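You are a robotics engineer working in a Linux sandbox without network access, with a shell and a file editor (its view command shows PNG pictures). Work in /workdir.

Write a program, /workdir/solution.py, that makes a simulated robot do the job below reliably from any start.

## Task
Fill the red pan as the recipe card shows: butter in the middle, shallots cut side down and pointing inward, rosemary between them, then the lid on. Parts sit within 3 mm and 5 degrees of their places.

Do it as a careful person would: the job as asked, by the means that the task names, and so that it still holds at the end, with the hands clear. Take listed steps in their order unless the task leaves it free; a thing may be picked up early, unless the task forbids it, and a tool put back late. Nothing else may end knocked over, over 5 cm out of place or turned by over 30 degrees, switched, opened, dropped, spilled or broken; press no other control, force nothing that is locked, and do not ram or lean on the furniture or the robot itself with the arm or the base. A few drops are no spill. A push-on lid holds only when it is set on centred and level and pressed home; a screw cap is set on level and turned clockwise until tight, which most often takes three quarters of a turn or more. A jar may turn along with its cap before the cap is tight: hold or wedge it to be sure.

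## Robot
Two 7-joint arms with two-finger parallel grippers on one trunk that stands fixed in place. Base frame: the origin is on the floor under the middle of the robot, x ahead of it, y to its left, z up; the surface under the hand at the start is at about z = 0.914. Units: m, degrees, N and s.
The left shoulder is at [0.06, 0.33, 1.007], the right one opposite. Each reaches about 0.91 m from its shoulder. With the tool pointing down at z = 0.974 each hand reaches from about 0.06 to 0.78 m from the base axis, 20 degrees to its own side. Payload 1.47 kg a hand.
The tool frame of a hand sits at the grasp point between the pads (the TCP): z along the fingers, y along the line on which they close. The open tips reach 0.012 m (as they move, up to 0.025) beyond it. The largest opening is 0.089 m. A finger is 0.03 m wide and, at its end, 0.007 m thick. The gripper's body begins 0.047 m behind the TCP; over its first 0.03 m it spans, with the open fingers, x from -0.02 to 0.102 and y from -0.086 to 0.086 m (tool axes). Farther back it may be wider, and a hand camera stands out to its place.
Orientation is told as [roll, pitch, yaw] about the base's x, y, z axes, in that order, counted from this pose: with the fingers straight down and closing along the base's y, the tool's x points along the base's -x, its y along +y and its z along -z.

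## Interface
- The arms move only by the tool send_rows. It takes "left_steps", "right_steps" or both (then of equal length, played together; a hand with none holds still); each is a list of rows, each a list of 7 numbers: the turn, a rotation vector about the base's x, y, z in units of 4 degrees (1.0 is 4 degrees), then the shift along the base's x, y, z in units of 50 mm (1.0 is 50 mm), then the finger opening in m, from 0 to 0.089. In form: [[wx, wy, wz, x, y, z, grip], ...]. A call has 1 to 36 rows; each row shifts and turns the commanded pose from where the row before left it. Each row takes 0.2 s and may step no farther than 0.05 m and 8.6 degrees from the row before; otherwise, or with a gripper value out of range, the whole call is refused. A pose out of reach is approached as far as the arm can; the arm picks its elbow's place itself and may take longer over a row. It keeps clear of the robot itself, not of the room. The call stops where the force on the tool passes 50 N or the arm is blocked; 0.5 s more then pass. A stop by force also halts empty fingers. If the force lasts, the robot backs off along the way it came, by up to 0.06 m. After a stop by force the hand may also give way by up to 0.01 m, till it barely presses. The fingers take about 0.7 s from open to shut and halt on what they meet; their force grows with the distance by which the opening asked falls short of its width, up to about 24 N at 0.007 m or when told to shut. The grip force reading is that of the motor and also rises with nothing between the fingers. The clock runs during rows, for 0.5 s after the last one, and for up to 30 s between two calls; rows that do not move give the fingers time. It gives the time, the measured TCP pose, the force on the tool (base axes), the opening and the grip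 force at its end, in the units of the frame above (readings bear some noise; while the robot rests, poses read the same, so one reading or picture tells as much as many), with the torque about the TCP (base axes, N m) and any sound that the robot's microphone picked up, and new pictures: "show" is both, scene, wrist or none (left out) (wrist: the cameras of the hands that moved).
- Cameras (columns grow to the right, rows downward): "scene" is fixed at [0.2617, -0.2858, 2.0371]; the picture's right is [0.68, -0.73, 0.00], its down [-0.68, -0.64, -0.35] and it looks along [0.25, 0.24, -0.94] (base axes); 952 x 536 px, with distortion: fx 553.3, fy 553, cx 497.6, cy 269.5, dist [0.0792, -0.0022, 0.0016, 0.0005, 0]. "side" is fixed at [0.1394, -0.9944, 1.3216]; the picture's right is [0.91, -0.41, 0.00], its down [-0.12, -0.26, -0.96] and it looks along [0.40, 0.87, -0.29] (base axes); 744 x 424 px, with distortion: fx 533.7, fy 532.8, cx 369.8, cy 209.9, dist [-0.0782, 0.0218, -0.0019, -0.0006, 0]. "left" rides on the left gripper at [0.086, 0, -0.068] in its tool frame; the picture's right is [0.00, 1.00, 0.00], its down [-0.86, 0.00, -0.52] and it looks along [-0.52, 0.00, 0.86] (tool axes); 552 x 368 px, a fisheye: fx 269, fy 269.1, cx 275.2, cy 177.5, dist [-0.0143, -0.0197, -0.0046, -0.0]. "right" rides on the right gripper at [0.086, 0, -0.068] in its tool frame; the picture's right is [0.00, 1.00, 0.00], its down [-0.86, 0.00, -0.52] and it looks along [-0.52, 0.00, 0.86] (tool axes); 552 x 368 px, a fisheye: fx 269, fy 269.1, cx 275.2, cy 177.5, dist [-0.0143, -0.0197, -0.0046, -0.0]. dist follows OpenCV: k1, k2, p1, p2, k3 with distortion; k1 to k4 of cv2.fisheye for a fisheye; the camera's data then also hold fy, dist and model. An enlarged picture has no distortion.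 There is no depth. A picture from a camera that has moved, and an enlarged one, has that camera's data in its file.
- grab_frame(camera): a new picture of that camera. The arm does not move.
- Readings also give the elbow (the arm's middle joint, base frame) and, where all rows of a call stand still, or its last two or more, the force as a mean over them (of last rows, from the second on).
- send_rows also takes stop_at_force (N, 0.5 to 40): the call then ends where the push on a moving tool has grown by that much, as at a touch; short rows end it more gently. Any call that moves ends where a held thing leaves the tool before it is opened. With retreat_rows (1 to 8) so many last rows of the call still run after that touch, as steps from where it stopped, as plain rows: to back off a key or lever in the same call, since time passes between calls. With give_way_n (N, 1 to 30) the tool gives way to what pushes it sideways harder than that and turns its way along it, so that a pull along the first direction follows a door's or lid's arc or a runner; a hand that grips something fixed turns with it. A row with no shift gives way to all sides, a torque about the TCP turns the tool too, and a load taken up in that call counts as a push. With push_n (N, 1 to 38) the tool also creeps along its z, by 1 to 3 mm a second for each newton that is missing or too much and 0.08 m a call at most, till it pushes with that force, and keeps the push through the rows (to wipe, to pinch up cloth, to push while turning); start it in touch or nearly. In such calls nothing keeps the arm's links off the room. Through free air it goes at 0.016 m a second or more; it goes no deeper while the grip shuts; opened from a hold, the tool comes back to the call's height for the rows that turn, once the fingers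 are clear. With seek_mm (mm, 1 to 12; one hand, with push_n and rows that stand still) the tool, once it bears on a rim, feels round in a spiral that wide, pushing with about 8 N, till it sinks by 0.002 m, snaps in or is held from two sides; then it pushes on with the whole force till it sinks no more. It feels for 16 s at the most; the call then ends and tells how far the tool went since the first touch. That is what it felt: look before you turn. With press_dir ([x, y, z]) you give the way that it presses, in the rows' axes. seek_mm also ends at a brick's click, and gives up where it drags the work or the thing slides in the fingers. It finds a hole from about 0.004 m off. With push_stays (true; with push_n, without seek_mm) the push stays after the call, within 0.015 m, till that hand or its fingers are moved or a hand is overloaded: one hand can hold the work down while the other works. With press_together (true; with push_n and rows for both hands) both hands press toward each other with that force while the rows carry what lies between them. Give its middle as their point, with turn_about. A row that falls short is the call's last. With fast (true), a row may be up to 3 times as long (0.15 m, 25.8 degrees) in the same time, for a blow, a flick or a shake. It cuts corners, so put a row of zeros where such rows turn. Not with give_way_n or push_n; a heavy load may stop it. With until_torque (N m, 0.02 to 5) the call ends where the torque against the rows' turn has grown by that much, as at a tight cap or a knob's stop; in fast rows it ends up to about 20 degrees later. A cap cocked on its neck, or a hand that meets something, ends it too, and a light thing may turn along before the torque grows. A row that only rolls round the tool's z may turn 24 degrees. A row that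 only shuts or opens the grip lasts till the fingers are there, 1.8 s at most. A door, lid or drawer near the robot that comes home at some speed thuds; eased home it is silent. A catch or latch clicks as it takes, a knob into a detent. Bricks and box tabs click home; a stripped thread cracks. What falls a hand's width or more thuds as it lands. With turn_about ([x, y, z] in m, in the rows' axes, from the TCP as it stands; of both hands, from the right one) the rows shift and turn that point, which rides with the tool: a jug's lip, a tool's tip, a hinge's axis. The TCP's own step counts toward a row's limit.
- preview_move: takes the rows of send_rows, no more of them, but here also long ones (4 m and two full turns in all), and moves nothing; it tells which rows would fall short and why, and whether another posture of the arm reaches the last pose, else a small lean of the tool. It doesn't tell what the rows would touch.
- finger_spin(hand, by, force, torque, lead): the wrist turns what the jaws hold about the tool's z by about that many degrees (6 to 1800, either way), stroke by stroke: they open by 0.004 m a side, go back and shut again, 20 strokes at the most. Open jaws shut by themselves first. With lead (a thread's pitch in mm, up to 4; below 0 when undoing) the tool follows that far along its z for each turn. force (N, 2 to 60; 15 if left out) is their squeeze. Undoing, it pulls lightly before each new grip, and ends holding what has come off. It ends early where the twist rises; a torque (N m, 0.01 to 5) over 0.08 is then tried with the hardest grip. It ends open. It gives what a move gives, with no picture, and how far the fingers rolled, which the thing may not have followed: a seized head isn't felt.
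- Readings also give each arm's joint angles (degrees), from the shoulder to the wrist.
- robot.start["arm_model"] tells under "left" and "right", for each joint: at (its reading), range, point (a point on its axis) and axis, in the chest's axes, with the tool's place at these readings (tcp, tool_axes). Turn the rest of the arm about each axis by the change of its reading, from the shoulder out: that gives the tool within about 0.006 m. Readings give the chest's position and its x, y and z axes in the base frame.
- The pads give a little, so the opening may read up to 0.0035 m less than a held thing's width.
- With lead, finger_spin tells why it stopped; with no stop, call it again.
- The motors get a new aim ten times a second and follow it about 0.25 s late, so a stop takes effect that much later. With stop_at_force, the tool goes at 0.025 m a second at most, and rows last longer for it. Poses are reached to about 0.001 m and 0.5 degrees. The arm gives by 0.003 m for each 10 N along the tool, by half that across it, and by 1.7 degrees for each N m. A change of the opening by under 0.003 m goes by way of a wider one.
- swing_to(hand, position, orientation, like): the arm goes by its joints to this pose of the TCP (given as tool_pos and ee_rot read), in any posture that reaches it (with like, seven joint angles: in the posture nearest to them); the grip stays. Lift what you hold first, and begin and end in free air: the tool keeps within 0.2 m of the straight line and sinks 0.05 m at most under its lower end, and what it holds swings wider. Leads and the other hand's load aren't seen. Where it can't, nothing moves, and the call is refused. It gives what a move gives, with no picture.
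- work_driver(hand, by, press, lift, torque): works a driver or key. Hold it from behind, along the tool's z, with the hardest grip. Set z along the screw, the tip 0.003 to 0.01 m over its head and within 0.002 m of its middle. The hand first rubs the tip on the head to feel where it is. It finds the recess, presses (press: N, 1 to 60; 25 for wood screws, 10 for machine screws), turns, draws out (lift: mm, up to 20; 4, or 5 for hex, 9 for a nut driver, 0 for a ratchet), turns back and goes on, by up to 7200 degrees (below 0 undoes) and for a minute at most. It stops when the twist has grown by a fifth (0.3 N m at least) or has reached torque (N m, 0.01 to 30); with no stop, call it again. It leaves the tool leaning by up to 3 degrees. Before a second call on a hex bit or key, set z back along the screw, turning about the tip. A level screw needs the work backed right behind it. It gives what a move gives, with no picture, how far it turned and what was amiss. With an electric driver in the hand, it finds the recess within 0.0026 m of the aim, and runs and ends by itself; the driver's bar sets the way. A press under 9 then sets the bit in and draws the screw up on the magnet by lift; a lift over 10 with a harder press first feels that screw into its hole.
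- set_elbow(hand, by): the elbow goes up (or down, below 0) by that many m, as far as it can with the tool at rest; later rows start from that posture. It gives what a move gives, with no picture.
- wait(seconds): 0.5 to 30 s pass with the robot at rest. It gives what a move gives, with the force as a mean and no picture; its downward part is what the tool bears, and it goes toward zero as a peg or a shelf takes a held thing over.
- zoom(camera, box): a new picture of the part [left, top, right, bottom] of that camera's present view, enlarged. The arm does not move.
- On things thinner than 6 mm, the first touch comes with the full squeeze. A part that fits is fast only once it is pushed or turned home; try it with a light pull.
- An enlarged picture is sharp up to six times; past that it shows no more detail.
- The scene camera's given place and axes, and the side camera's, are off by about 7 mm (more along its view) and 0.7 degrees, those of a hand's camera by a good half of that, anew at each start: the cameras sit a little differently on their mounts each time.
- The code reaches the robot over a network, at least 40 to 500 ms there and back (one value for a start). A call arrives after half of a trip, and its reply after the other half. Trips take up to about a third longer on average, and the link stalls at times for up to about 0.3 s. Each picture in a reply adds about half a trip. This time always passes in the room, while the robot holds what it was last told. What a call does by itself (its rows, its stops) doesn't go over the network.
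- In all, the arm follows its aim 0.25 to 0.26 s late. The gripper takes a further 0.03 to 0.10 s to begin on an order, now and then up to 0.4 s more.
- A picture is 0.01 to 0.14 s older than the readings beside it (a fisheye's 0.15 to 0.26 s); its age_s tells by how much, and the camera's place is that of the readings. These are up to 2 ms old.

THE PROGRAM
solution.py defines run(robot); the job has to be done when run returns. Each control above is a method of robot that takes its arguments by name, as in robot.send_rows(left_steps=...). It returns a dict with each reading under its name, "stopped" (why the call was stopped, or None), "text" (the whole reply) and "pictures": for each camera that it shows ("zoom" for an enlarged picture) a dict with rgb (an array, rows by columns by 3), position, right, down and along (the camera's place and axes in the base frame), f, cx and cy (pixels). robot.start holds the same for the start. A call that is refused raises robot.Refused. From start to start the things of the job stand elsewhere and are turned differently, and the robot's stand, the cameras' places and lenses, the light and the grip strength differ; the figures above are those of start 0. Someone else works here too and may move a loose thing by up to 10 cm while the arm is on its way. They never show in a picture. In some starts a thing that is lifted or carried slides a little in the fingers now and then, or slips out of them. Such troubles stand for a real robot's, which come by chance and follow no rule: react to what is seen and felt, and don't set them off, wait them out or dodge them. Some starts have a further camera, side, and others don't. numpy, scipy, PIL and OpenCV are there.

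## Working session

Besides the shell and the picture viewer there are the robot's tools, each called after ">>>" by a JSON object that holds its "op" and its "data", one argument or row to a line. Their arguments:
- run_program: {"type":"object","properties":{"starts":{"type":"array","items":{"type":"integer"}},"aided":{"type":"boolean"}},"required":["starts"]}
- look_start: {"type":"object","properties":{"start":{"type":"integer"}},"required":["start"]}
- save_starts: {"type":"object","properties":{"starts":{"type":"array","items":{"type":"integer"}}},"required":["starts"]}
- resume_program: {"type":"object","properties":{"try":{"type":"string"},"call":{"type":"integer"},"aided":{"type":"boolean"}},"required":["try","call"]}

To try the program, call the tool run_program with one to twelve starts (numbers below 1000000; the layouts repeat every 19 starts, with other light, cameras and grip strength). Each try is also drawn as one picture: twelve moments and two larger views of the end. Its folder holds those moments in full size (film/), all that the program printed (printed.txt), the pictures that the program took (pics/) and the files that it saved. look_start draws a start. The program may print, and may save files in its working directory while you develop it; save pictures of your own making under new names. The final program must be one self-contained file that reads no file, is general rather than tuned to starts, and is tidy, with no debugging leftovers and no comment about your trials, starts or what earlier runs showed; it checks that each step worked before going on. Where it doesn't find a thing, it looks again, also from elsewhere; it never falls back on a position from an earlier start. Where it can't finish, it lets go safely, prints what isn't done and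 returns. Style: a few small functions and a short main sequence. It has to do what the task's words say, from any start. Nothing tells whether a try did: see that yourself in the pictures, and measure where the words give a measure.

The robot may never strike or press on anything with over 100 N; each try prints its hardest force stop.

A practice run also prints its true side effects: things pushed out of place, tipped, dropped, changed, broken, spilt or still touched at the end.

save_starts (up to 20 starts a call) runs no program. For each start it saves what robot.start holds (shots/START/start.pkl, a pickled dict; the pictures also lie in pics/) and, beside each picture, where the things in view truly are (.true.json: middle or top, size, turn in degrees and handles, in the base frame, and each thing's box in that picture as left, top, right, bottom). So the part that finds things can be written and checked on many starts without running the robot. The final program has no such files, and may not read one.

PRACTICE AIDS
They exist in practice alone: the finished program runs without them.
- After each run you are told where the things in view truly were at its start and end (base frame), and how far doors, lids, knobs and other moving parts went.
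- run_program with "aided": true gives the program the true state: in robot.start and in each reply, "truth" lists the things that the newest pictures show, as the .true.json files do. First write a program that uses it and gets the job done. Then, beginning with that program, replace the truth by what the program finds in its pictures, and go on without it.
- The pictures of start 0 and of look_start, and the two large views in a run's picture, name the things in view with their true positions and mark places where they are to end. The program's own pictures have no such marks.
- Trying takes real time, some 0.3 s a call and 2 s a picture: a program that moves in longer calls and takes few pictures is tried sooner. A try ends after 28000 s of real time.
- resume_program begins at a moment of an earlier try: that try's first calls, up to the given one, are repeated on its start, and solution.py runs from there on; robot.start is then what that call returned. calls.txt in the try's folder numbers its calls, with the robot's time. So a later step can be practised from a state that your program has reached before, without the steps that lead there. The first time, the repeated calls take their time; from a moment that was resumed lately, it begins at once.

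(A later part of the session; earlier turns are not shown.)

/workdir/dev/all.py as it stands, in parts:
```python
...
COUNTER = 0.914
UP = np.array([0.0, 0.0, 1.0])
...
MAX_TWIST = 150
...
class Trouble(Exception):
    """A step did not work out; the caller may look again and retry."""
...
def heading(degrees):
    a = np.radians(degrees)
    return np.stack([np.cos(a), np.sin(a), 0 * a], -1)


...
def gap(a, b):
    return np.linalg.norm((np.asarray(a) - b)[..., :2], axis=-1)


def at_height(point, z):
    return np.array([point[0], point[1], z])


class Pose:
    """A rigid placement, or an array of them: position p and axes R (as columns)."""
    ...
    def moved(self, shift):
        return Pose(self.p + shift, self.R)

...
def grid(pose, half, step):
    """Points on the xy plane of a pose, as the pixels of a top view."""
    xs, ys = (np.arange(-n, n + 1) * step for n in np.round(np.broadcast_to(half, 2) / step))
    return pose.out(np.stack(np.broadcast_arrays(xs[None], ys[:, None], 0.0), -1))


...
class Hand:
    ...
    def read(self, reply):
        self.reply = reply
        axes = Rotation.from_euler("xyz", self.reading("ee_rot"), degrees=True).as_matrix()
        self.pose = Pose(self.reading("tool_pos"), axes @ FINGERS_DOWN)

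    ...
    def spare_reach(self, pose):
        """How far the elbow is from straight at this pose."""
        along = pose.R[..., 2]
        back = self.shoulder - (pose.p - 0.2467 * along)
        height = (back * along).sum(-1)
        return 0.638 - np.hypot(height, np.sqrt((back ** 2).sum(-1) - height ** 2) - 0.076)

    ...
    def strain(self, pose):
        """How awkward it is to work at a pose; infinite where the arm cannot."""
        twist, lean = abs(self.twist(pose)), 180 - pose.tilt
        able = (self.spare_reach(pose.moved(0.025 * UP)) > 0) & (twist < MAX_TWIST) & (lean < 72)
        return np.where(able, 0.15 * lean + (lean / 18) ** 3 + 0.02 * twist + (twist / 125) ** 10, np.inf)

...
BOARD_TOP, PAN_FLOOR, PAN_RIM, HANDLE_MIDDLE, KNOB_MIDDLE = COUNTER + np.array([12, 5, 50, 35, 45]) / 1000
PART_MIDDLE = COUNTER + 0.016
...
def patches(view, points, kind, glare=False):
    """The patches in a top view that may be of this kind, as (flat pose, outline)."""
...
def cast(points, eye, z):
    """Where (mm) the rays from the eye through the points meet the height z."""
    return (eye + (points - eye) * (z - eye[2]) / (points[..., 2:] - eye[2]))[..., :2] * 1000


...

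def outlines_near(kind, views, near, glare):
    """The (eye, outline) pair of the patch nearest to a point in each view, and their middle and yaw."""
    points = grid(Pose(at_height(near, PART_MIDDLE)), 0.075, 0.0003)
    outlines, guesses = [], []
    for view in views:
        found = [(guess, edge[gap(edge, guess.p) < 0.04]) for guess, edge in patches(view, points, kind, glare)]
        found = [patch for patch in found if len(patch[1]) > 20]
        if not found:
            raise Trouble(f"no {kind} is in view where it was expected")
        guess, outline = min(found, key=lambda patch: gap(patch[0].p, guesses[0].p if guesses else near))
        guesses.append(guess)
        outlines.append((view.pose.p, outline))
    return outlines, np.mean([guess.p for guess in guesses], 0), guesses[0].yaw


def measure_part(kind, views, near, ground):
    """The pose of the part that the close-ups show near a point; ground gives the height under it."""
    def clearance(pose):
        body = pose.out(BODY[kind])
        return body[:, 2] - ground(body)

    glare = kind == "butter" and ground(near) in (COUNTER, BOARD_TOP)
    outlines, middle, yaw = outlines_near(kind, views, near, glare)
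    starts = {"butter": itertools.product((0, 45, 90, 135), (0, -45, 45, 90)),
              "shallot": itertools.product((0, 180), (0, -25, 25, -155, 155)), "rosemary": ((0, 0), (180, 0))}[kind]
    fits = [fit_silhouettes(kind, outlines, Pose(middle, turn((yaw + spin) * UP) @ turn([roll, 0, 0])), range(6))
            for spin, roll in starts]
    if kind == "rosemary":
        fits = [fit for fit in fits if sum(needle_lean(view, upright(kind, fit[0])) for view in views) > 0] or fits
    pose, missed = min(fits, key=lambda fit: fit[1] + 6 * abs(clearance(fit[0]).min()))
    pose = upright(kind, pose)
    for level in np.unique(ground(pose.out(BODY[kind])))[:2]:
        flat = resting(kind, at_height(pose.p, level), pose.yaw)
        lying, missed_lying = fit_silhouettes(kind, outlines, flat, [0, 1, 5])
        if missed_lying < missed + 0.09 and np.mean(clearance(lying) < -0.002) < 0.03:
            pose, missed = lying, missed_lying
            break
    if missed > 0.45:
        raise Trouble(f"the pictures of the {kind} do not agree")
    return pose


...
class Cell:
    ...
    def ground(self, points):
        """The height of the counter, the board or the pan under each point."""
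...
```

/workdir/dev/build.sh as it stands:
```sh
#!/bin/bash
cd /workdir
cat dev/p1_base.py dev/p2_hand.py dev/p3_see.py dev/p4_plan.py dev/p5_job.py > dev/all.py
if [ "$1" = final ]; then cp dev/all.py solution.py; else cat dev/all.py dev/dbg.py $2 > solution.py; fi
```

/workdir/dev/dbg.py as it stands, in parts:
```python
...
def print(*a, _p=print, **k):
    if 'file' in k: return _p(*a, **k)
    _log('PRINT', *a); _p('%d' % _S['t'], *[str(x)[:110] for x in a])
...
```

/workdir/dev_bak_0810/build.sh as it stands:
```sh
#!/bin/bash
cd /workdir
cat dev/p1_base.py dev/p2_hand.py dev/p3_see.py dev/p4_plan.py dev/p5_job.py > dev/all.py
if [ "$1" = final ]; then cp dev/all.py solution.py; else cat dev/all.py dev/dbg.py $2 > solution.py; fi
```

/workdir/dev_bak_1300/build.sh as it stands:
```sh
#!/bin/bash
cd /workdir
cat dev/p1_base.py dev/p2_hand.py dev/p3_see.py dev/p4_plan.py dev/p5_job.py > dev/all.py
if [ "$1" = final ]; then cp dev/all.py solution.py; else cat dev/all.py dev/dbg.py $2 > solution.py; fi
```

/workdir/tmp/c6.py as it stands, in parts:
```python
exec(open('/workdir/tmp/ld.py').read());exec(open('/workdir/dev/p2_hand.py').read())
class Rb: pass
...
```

View /workdir/runs/028_start96/film.png

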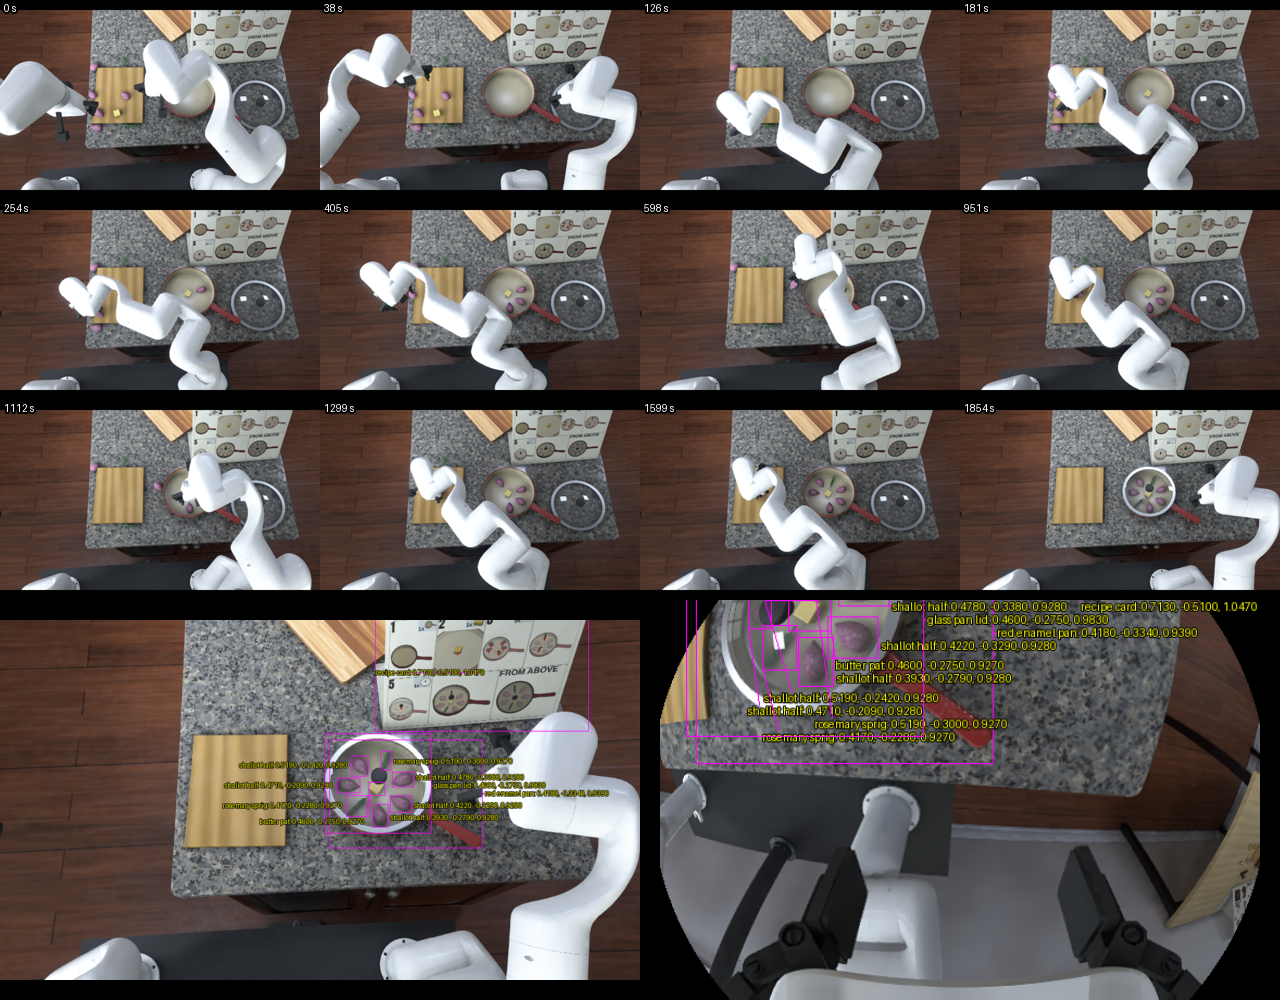

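```bash
cd /workdir; cat tmp/p1.py; cat tmp/p2.py; cat tmp/n3.py; cat tmp/f3.py; cat tmp/chk.py
```

```text
exec(open('/workdir/tmp/lg.py').read())
class Fake:
    Refused=KeyError
    def __init__(s,n): s.start=pickle.load(open(f'/workdir/shots/{n}/start.pkl','rb'))
    def preview_move(s,**k): return {'text':'ok'}
Hand.park=lambda h:None
def state(run,n):
    last=None
    for e in entries(run):
        if e['tag']=='sweep': last=e
        if e['tag']=='look' and e['n']==n: break
    c=Cell(Fake(int(run.split('start')[1])%19)); c.pan=Pose(*e['pan']); c.board=Pose(*e['board']); c.helper,c.cook=c.hands
    part=Part(e['kind'],measure_part(e['kind'],views(e)[2:],e['point'],c.ground)); c.parts=[part]
    for t in {tuple(t['centre']):t for t in last['truth']+e['truth']}.values():
        k=t['name'].split()[0]
        if k in BODY and gap(t['centre'],part.pose.p)>.01:
            p=Part(k,Pose.flat(t['centre'],t['yaw'])); c.parts.append(p)
            for s in RECIPE:
                if s.kind==k and gap(c.pan.out(s.pose.p),p.pose.p)<.004: p.slot=s
    return c,part
if __name__=='__main__':
    S=[]
    for run,n in (('026_start92',430),('026_start92',740),('026_start89',387),('026_start94',275),('026_start94',646)):
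        c,part=state(run,n); S.append((run,c.pan.p,c.pan.R,c.board.p,c.board.R,[(p.kind,p.pose.p,p.pose.R,RECIPE.index(p.slot) if p.slot else None) for p in c.parts]))
        l=c.pan.into(part.pose.p); print(run,n,'r %.3f'%gap(l,0),'axis vs radial %.0f'%wrap(part.pose.yaw-bearing(part.pose.p-c.pan.p)),'up in part',part.pose.R[2].round(2),'near',[int(gap(p.pose.p,part.pose.p)*1e3) for p in c.parts[1:] if gap(p.pose.p,part.pose.p)<.09])
        tools,widths,rooms,costs=grasps('shallot',True); under=relief(c.ground,c.parts[1:],part.pose.p); picks=part.pose@tools
        cl=np.array([(lambda q:(q[:,2]-under(q)).min())(picks[i].out(gripper_points(widths[i],rooms[i]))) for i in range(len(widths))])
        print('  grasps',len(cl),'clear',(cl>.0008).sum(),'best',np.sort(cl)[-3:].round(4),'reach ok',[(np.isfinite(h.strain(picks))&(cl>.0008)).sum() for h in c.hands])
        for g in (.0002,-.001): print('  nudge',g,[plan_nudge(c,h,part,g) is not None for h in c.hands])
    pickle.dump(S,open('/workdir/tmp/stuck.pkl','wb'))
# coverage of the planner on random fallen parts
exec(open('/workdir/tmp/p1.py').read().split("if __name__")[0])
from lay import things
rng=np.random.default_rng(int(sys.argv[1])); T0=time.time()
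def make(n):
    c=Cell(Fake(n));T=things(n)
    t=[t for t in T if 'enamel' in t['name']][0];c.pan=Pose.flat(at_height(np.array(t['centre'])-.0725*heading(t['yaw']),PAN_FLOOR),t['yaw'])
    t=[t for t in T if 'bamboo' in t['name']][0];c.board=Pose.flat(t['centre'],t['yaw']); c.helper,c.cook=c.hands
    return c
LOG=[]
def carry(c,p,m):
    LOG.append(('R' if gap(m.goal.p,c.pan.p)<.1 else 'S' if m.goal.tilt<100 else 'A')+('' if p is c.parts[0] else 'o')+'%.0f'%(m.width*1e3)); p.pose=m.goal; p.slot=None
    if p is not c.parts[0]: p.pose=resting(p.kind,at_height(m.goal.p,BOARD_TOP),0)
def drag(h,p,pose,shift):
    LOG.append('N' if p is C.parts[0] else 'No')
    for k in range(8):
        if fits(C,p,p.pose.moved(shift/9)): p.pose=p.pose.moved(shift/9)
def inspect(*a): pass
def fits(c,part,pose):
    body=pose.out(BODY[part.kind]); under=relief(c.ground,[p for p in c.parts if p is not part],pose.p)
    return (body[:,2]-under(body)).min()>-0.001
while time.time()-T0<float(sys.argv[2]):
    n=rng.integers(19); C=c=make(n)
    kind,lean=[('shallot',(0,0,0)),('shallot',(0,0,0)),('shallot',(138,0,0)),('shallot',(-138,0,0)),('shallot',(152,0,0)),('rosemary',(0,0,0)),('butter',(0,0,0)),('butter',(90,0,0))][rng.integers(8)]
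    order=[BUTTER]+sorted(SHALLOTS,key=lambda s:-gap(c.pan.out(s.pose.p),c.board.p))+ROSEMARY
    k={'butter':0,'shallot':rng.integers(1,6),'rosemary':rng.integers(6,8)}[kind]
    for s in order[:k]: p=Part(s.kind,c.pan@s.pose); p.slot=s; c.parts.append(p)
    part=Part(kind,None); c.parts.insert(0,part); inside=rng.random()<.65
    while True:
        r=np.sqrt(rng.uniform(.003,.0095)) if inside else rng.uniform(.13,.17)
        a=rng.uniform(0,360) if inside else bearing(c.board.p-c.pan.p)+rng.uniform(-50,50)
        xy=c.pan.p+r*heading(a); part.pose=resting(kind,at_height(xy,c.ground(xy)),rng.uniform(0,360),np.array(lean,float))
        if fits(c,part,part.pose): break
    LOG.clear(); p0=part.pose; t0=time.time(); goal=c.pan@order[k].pose
    try:
        for _ in range(8):
            advance(c,part,goal)
            if LOG[-1][0] in 'RSA' and 'o' not in LOG[-1]: break
        else: LOG.append('LOOP')
    except Trouble as t: LOG.append('STUCK')
    print(n,kind,lean,'r %.3f rel %.0f'%(r,wrap(p0.yaw-a,180)),'placed',k,*LOG,'%.0fs'%(time.time()-t0),flush=True)
# show looks: run, list of call numbers
exec(open('/workdir/tmp/lg.py').read())
run=sys.argv[1]; ns=list(map(int,sys.argv[2:])); ims=[]
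for e in entries(run):
    if e['tag']!='look' or e['n'] not in ns: continue
    c=cell_of(e); vs=views(e); near=np.array(e['point']); k=e['kind']; t=truth(e,k,near)
    print(e['n'],k,near.round(4),t['centre'],t['yaw'],t['tilt'])
    try:
        pose=measure_part(k,vs[2:],near,c.ground); print('  ',np.round((pose.p-t['centre'])*1e3,1),'yaw %.0f tilt %.0f/%d'%(wrap(pose.yaw-t['yaw']),pose.tilt,t['tilt']))
    except Trouble as tr: pose=None; print('  ',tr)
    try: outs=outlines_near(k,vs[2:],near,False)[0]
    except Trouble: outs=[(0,np.zeros((0,3)))]*2
    for v,(eye,o) in zip(vs[2:],outs):
        im=raw(v)
        if pose: cv2.polylines(im,[cv2.convexHull(np.int32(v.project(pose.out(LOOKS[k]))))],True,(255,255,0),1)
        for p in v.project(o): cv2.circle(im,tuple(np.int32(p)),2,(0,0,255),-1)
        ims.append(im)
sheet(ims,4,size=(380,380))
exec(open('/workdir/tmp/lg.py').read())
K=sys.argv[1].split(',');R=[]
for run in sys.argv[2:]:
    for e in entries(run):
        if e['tag']!='look' or e['kind'] not in K: continue
        vs=views(e);G=float(os.environ.get('GAIN',1))
        if G!=1: vs=[View(dict(v.picture,rgb=np.uint8(np.minimum(v.picture['rgb']*G,254))),Pose(*e['mount']),e['white']*G) for v in vs]
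        c=cell_of(e);k=e['kind'];t0=time.time()
        try: p=measure_part(k,vs[2:],e['point'],c.ground)
        except Trouble as x: print(run,e['n'],k,x);continue
        t=truth(e,k,p.p)
        if not t: continue
        d=(p.p-t['centre'])*1000;dy=wrap(p.yaw-t['yaw'],PERIOD[k]);pan=gap(p.p,c.pan.p)<.12
        R.append((pan,*d,dy))
        if np.hypot(*d[:2])>1.5 or abs(dy)>1.6 or (abs(p.tilt-t['tilt'])>3 and k!='rosemary') or abs(d[2])>1.6: print(run,e['n'],k,'pan' if pan else '',np.round(d,1),'yaw %.1f tilt %.0f/%d %.1fs'%(dy,p.tilt,t['tilt'],time.time()-t0))
R=np.array(R)
for m in(0,1):
    x=R[R[:,0]==m,1:]
    if len(x): print(m,len(x),np.round(x.mean(0),2),np.round(x.std(0),2))
import numpy as np,sys
h=lambda a:np.array([np.cos(np.radians(a)),np.sin(np.radians(a))])
w=lambda a,p=360:(a+p/2)%p-p/2
S=360/7
for line in open(sys.argv[1]):
    f=[list(map(float,x.split())) for x in line.split('|')]
    n,x,y,yaw=f[0]; c=np.array([x,y])-.0725*h(yaw)
    out=[(np.linalg.norm(f[1][:2]-c),w(f[1][3]-yaw,90))]; used=set()
    for rows,ns,r,face in ((f[2:7],(0,1,-1,3,-3),.0664,180),(f[7:9],(2,-2),.0637,0)):
        for p in rows:
            d,k=min((np.linalg.norm(p[:2]-(c+r*h(yaw+k*S))),k) for k in ns); used.add(k)
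            out.append((d,w(p[3]-yaw-k*S-face)))
    out=np.array(out)
    print(int(n),'slots',len(used),'mm',np.round(out[:,0]*1e3,1),'max deg %.1f'%abs(out[:,1]).max(),'z',sorted({p[2] for p in f[1:9]}),'lid %.1f mm'%(np.linalg.norm(f[9][:2]-c)*1e3),f[9][2])
```

```bash
cd /workdir; cp -r dev dev_bak_1735; cp dev/all.py tmp/all_v3a.py; python - <<'E'
p='dev/p2_hand.py'
s=open(p).read() if False else None
import re,glob
for p in glob.glob('dev/p*.py'):
    s=open(p).read()
    old='''        """How awkward it is to work at a pose; infinite where the arm cannot."""
        twist, lean = abs(self.twist(pose)), 180 - pose.tilt
        able = (self.spare_reach(pose.moved(0.025 * UP)) > 0) & (twist < MAX_TWIST) & (lean < 72)
'''
    new='''        """How awkward it is to work at a pose; infinite where the arm cannot, or would reach round from behind."""
        twist, lean = abs(self.twist(pose)), 180 - pose.tilt
        able = (self.spare_reach(pose.moved(0.025 * UP)) > 0) & (twist < MAX_TWIST) & (lean < 72)
        able &= pose.R[..., 0, 2] > -0.3
'''
    if old in s: open(p,'w').write(s.replace(old,new)); print(p)
E
cat dev/p1_base.py dev/p2_hand.py dev/p3_see.py dev/p4_plan.py dev/p5_job.py > dev/all.py
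export OMP_NUM_THREADS=1
(SRC=/workdir/tmp/all_v3a.py python tmp/p2.py 5 500 > tmp/cov_a.txt 2>&1 &) ; python tmp/p2.py 5 500 > tmp/cov_b.txt 2>&1; sleep 20; wc -l tmp/cov_?.txt; diff <(sed 's/ [0-9]*s$//' tmp/cov_a.txt) <(sed 's/ [0-9]*s$//' tmp/cov_b.txt) | head -80
```

```text
dev/p2_hand.py
  405 tmp/cov_a.txt
  413 tmp/cov_b.txt
  818 total
48c48
< 0 butter (90, 0, 0) r 0.146 rel 17 placed 0 S31
---
> 0 butter (90, 0, 0) r 0.146 rel 17 placed 0 S17
83c83
< 11 butter (90, 0, 0) r 0.089 rel 48 placed 0 S28
---
> 11 butter (90, 0, 0) r 0.089 rel 48 placed 0 S17
333c333
< 6 butter (90, 0, 0) r 0.145 rel 60 placed 0 S28
---
> 6 butter (90, 0, 0) r 0.145 rel 60 placed 0 S32
405a406,413
> 9 rosemary (0, 0, 0) r 0.058 rel -7 placed 7 R16
> 0 rosemary (0, 0, 0) r 0.061 rel 14 placed 6 S16
> 12 rosemary (0, 0, 0) r 0.159 rel -80 placed 7 S17
> 7 shallot (0, 0, 0) r 0.161 rel 53 placed 1 S35
> 9 shallot (0, 0, 0) r 0.079 rel 44 placed 1 S38
> 8 shallot (0, 0, 0) r 0.067 rel -59 placed 5 S32
> 4 butter (0, 0, 0) r 0.083 rel 13 placed 0 R28
> 15 shallot (-138, 0, 0) r 0.145 rel 79 placed 5 A53
```

```bash
cd /workdir; cp dev/all.py tmp/all_v3b.py; python - <<'E'
p='dev/p3_see.py'
s=open(p).read()
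old=s[s.index('def outlines_near('):s.index('def measure_part(')]
new='''def outlines_near(kind, views, near, ground):
    """The (eye, outline) pair of the patch nearest to a point in each view, and their middle and yaw."""
    def own_edge(edge, middle, eye):
        rays = np.pad(cast(edge, eye, PAN_RIM) / 1000, ((0, 0), (0, 1)))[:, None]
        cut_by_pan = (ground(rays + 0.003 * heading(np.arange(0, 360, 60))) >= PAN_RIM).any(1)
        return edge[(gap(edge, middle) < 0.04) & ~cut_by_pan]

    points = grid(Pose(at_height(near, PART_MIDDLE)), 0.075, 0.0003)
    glare = kind == "butter" and ground(near) in (COUNTER, BOARD_TOP)
    outlines, guesses = [], []
    for view in views:
        found = [(guess, own_edge(edge, guess.p, view.pose.p)) for guess, edge in patches(view, points, kind, glare)]
        found = [patch for patch in found if len(patch[1]) > 20]
        if not found:
            raise Trouble(f"no {kind} is in view where it was expected")
        guess, outline = min(found, key=lambda patch: gap(patch[0].p, guesses[0].p if guesses else near))
        guesses.append(guess)
        outlines.append((view.pose.p, outline))
    return outlines, np.mean([guess.p for guess in guesses], 0), guesses[0].yaw


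'''
s=s.replace(old,new)
s=s.replace('''    glare = kind == "butter" and ground(near) in (COUNTER, BOARD_TOP)
    outlines, middle, yaw = outlines_near(kind, views, near, glare)
''','''    outlines, middle, yaw = outlines_near(kind, views, near, ground)
''')
open(p,'w').write(s)
E
cat dev/p1_base.py dev/p2_hand.py dev/p3_see.py dev/p4_plan.py dev/p5_job.py > dev/all.py
sed -i 's/outlines_near(k,vs\[2:\],near,False)/outlines_near(k,vs[2:],near,c.ground)/' tmp/n3.py
export OMP_NUM_THREADS=1; python tmp/n3.py 028_start94 252;  python tmp/n3.py 028_start79 443 455 499
```

```text
252 shallot [ 0.5036 -0.0543  0.93  ] [0.508, -0.053, 0.928] 1.0 0
   [ 0.8 -0.5  0.5] yaw 0 tilt 0/0
443 shallot [ 0.5173 -0.1027  0.93  ] [0.52, -0.106, 0.923] 19.0 0
   [ 0.2 -0.5  1.1] yaw -0 tilt 1/0
455 shallot [ 0.5188 -0.0829  0.9206] [0.519, -0.107, 0.923] 19.0 0
   [-1.3  5.1 -0.8] yaw -0 tilt 40/0
499 shallot [ 0.5213 -0.1034  0.93  ] [0.523, -0.107, 0.923] 24.0 0
   [-1.9  5.  -0.5] yaw -0 tilt 36/0
```

View /workdir/tmp/a.png

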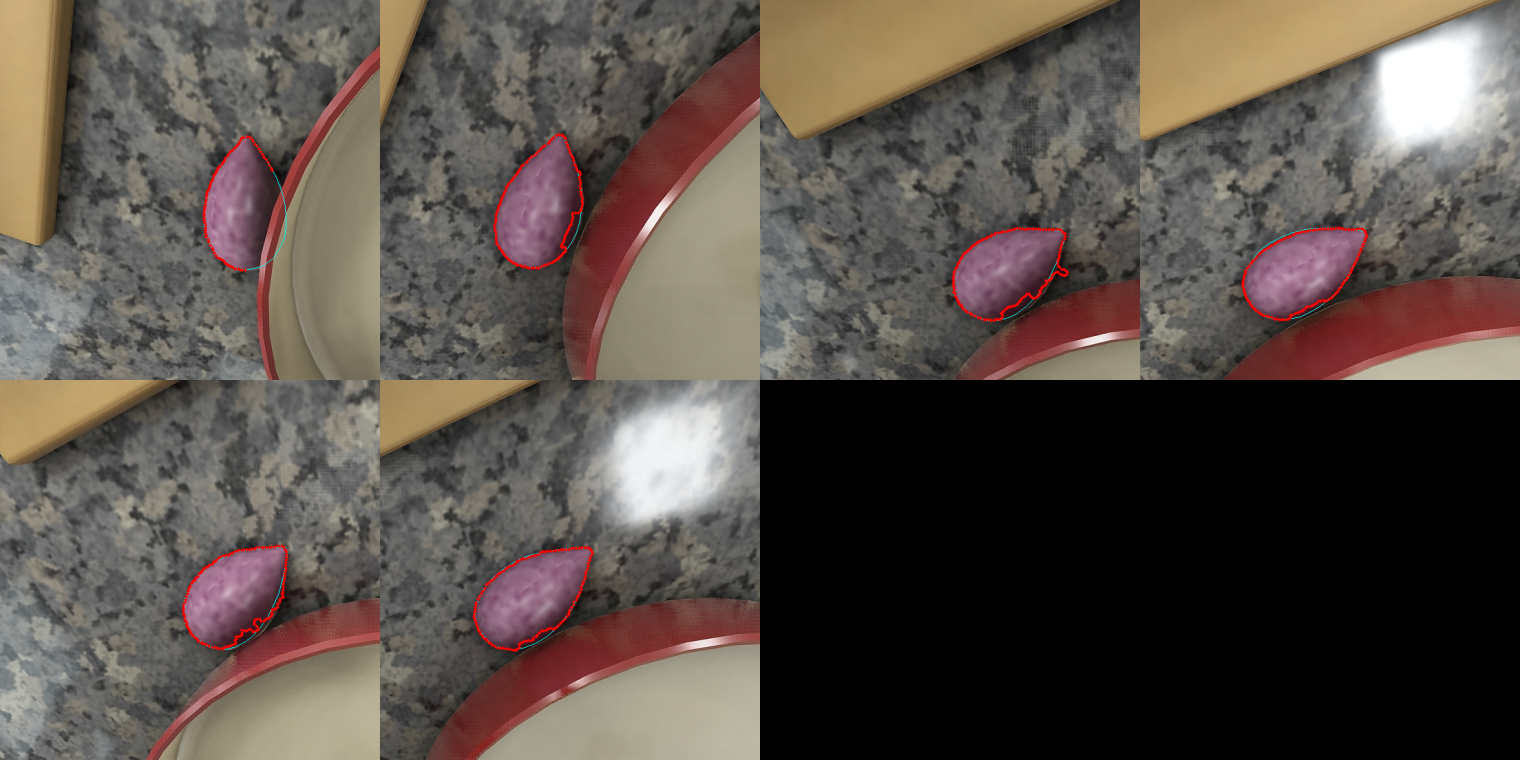

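```bash
cd /workdir; python - <<'E'
p='dev/p3_see.py'
s=open(p).read()
old='''        rays = np.pad(cast(edge, eye, PAN_RIM) / 1000, ((0, 0), (0, 1)))[:, None]
        cut_by_pan = (ground(rays + 0.003 * heading(np.arange(0, 360, 60))) >= PAN_RIM).any(1)
        return edge[(gap(edge, middle) < 0.04) & ~cut_by_pan]
'''
new='''        rays = np.linspace(edge, eye + (edge - eye) * (PAN_RIM - eye[2]) / (PART_MIDDLE - eye[2]), 2)[:, :, None]
        cut_by_pan = (ground(rays + 0.004 * heading(np.arange(0, 360, 45))) >= PAN_RIM).any((0, 2))
        return edge[(gap(edge, middle) < 0.04) & ~cut_by_pan]
'''
assert old in s
s=s.replace(old,new)
open(p,'w').write(s)
E
cat dev/p1_base.py dev/p2_hand.py dev/p3_see.py dev/p4_plan.py dev/p5_job.py > dev/all.py
export OMP_NUM_THREADS=1; python tmp/n3.py 028_start94 252;  python tmp/n3.py 028_start79 443 455 499
R="028_start79 028_start94 028_start92 026_start92 026_start89"
(SRC=/workdir/tmp/all_v3b.py timeout 560 python tmp/f3.py shallot,butter $R > tmp/fa.txt 2>&1 &) ; timeout 540 python tmp/f3.py shallot,butter $R > tmp/fb.txt 2>&1; sleep 5; diff <(sed 's/ [0-9.]*s$//' tmp/fa.txt) <(sed 's/ [0-9.]*s$//' tmp/fb.txt)
```

```text
252 shallot [ 0.5036 -0.0543  0.93  ] [0.508, -0.053, 0.928] 1.0 0
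   [ 0.8 -0.5  0.5] yaw 0 tilt 0/0
443 shallot [ 0.5173 -0.1027  0.93  ] [0.52, -0.106, 0.923] 19.0 0
   [ 0.2 -0.4  1.1] yaw -0 tilt 1/0
455 shallot [ 0.5188 -0.0829  0.9206] [0.519, -0.107, 0.923] 19.0 0
   [-1.2  4.6 -0.2] yaw 0 tilt 36/0
499 shallot [ 0.5213 -0.1034  0.93  ] [0.523, -0.107, 0.923] 24.0 0
   [-0.2  0.5  1.7] yaw -0 tilt 0/0
0a1,22
> 028_start79 149 shallot  [-1.3 -1.   0.7] yaw -0.0 tilt 14/16
> 028_start79 289 shallot pan [ 0.6 -0.9  0.4] yaw -0.7 tilt 42/39
> 028_start79 455 shallot  [-1.2  4.6 -0.2] yaw 0.1 tilt 36/0
> 028_start79 499 shallot  [-0.2  0.5  1.7] yaw -0.1 tilt 0/0
> 028_start94 38 butter  [-0.  -0.7 -0.8] yaw -0.9 tilt 6/0
> 028_start92 382 shallot  [0.1 1.  1. ] yaw 0.1 tilt 156/152
> 026_start92 279 shallot  [-0.1 -0.7  0.5] yaw -0.3 tilt 3/0
> 026_start92 490 shallot pan [ 0.1 -0.3  0.8] yaw -0.7 tilt 135/138
> 026_start92 740 shallot pan [ 0.  -0.4  1.2] yaw -0.9 tilt 135/138
> 026_start92 770 shallot pan [ 0.5 -0.2  2. ] yaw -1.1 tilt 135/138
> 026_start92 830 shallot pan [ 0.3 -0.5  1.6] yaw -1.1 tilt 135/138
> 026_start92 890 shallot pan [-0.  -0.3  0.9] yaw -1.0 tilt 135/138
> 026_start92 950 shallot pan [-0.1 -0.4  0.8] yaw -0.9 tilt 135/138
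> 026_start92 1010 shallot pan [ 0.1 -0.4  0.9] yaw -0.8 tilt 135/138
> 026_start92 1040 shallot pan [ 0.3 -0.4  1.8] yaw -1.2 tilt 134/138
> 026_start92 1100 shallot pan [ 0.4 -0.4  1.7] yaw -1.1 tilt 135/138
> 026_start92 1160 shallot pan [ 0.1 -0.4  1.2] yaw -0.9 tilt 135/138
> 026_start92 1220 shallot pan [-0.1 -0.3  0.7] yaw -0.8 tilt 135/138
> 026_start92 1280 shallot pan [ 0.2 -0.5  0.9] yaw -0.9 tilt 134/138
> 026_start89 340 shallot  [0.2 0.5 1.7] yaw 0.5 tilt 151/152
> 0 90 [ 0.02 -0.15  0.51 -0.12] [0.42 0.65 0.35 0.44]
> 1 121 [ 0.1  -0.31  0.61 -0.16] [0.4  0.42 0.29 0.53]
```

```bash
cd /workdir; sleep 30; cat tmp/fa.txt
```

```text
028_start79 149 shallot  [-1.3 -1.   0.7] yaw -0.0 tilt 14/16 1.4s
028_start79 289 shallot pan [ 0.6 -0.9  0.4] yaw -0.7 tilt 42/39 1.3s
028_start79 443 shallot  [-1.2  5.1 -2.4] yaw -1.0 tilt 47/0 1.9s
028_start79 455 shallot  [-1.3  5.1 -0.8] yaw -0.2 tilt 40/0 1.5s
028_start79 499 shallot  [-1.9  5.  -0.5] yaw -0.3 tilt 36/0 1.5s
028_start94 38 butter  [-0.  -0.7 -0.8] yaw -0.9 tilt 6/0 1.7s
028_start94 252 shallot pan [ 1.1 -4.4 -1.1] yaw 0.2 tilt 29/0 1.5s
028_start92 382 shallot  [0.1 1.  1. ] yaw 0.1 tilt 156/152 1.8s
026_start92 279 shallot  [ 0.  -0.8  0.4] yaw -0.5 tilt 5/0 1.5s
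026_start92 430 shallot pan [ 0.4 -0.2  1.5] yaw -0.4 tilt 135/138 1.5s
026_start92 490 shallot pan [ 0.1 -0.3  0.8] yaw -0.7 tilt 135/138 1.4s
026_start92 740 shallot pan [ 0.1 -0.4  1. ] yaw -1.0 tilt 135/138 1.3s
026_start92 770 shallot pan [ 0.7 -0.2  1.7] yaw -0.7 tilt 135/138 1.2s
026_start92 1160 shallot pan [ 0.1 -0.4  1. ] yaw -1.0 tilt 135/138 1.8s
026_start92 1220 shallot pan [-0.1 -0.2  0.5] yaw -1.0 tilt 135/138 1.5s
026_start92 1280 shallot pan [ 0.2 -0.5  0.7] yaw -0.9 tilt 135/138 1.6s
026_start89 340 shallot  [0.2 0.5 1.7] yaw 0.5 tilt 151/152 1.1s
0 90 [-0.01 -0.03  0.44 -0.13] [0.48 1.03 0.47 0.45]
1 121 [ 0.13 -0.35  0.58 -0.14] [0.42 0.55 0.29 0.49]
```

```bash
cd /workdir; bash dev/build.sh final; awk 'length>120{print FILENAME": "FNR": "length}' solution.py; python - <<'E'
import ast,re,collections
s=open('/workdir/solution.py').read(); t=ast.parse(s)
names=collections.Counter(re.findall(r'[A-Za-z_]\w*',s))
defs=[]
for n in ast.walk(t):
    if isinstance(n,(ast.FunctionDef,ast.ClassDef)): defs.append(n.name)
    if isinstance(n,ast.Name) and isinstance(n.ctx,ast.Store): defs.append(n.id)
    if isinstance(n,ast.Import): defs+= [a.asname or a.name for a in n.names]
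print('once:',sorted({d for d in defs if names[d]<2}))
print('longest',sorted([(n.end_lineno-n.lineno+1,n.name) for n in ast.walk(t) if isinstance(n,ast.FunctionDef)])[-6:])
E
cp solution.py tmp/final_v3.py; wc -l solution.py
```

```text
once: ['__getitem__', '__matmul__', 'run']
longest [(22, 'match_needles'), (22, 'solve_mount'), (24, 'fill'), (24, 'match_counter'), (24, 'measure_part'), (29, 'plan_move')]
1371 solution.py
```

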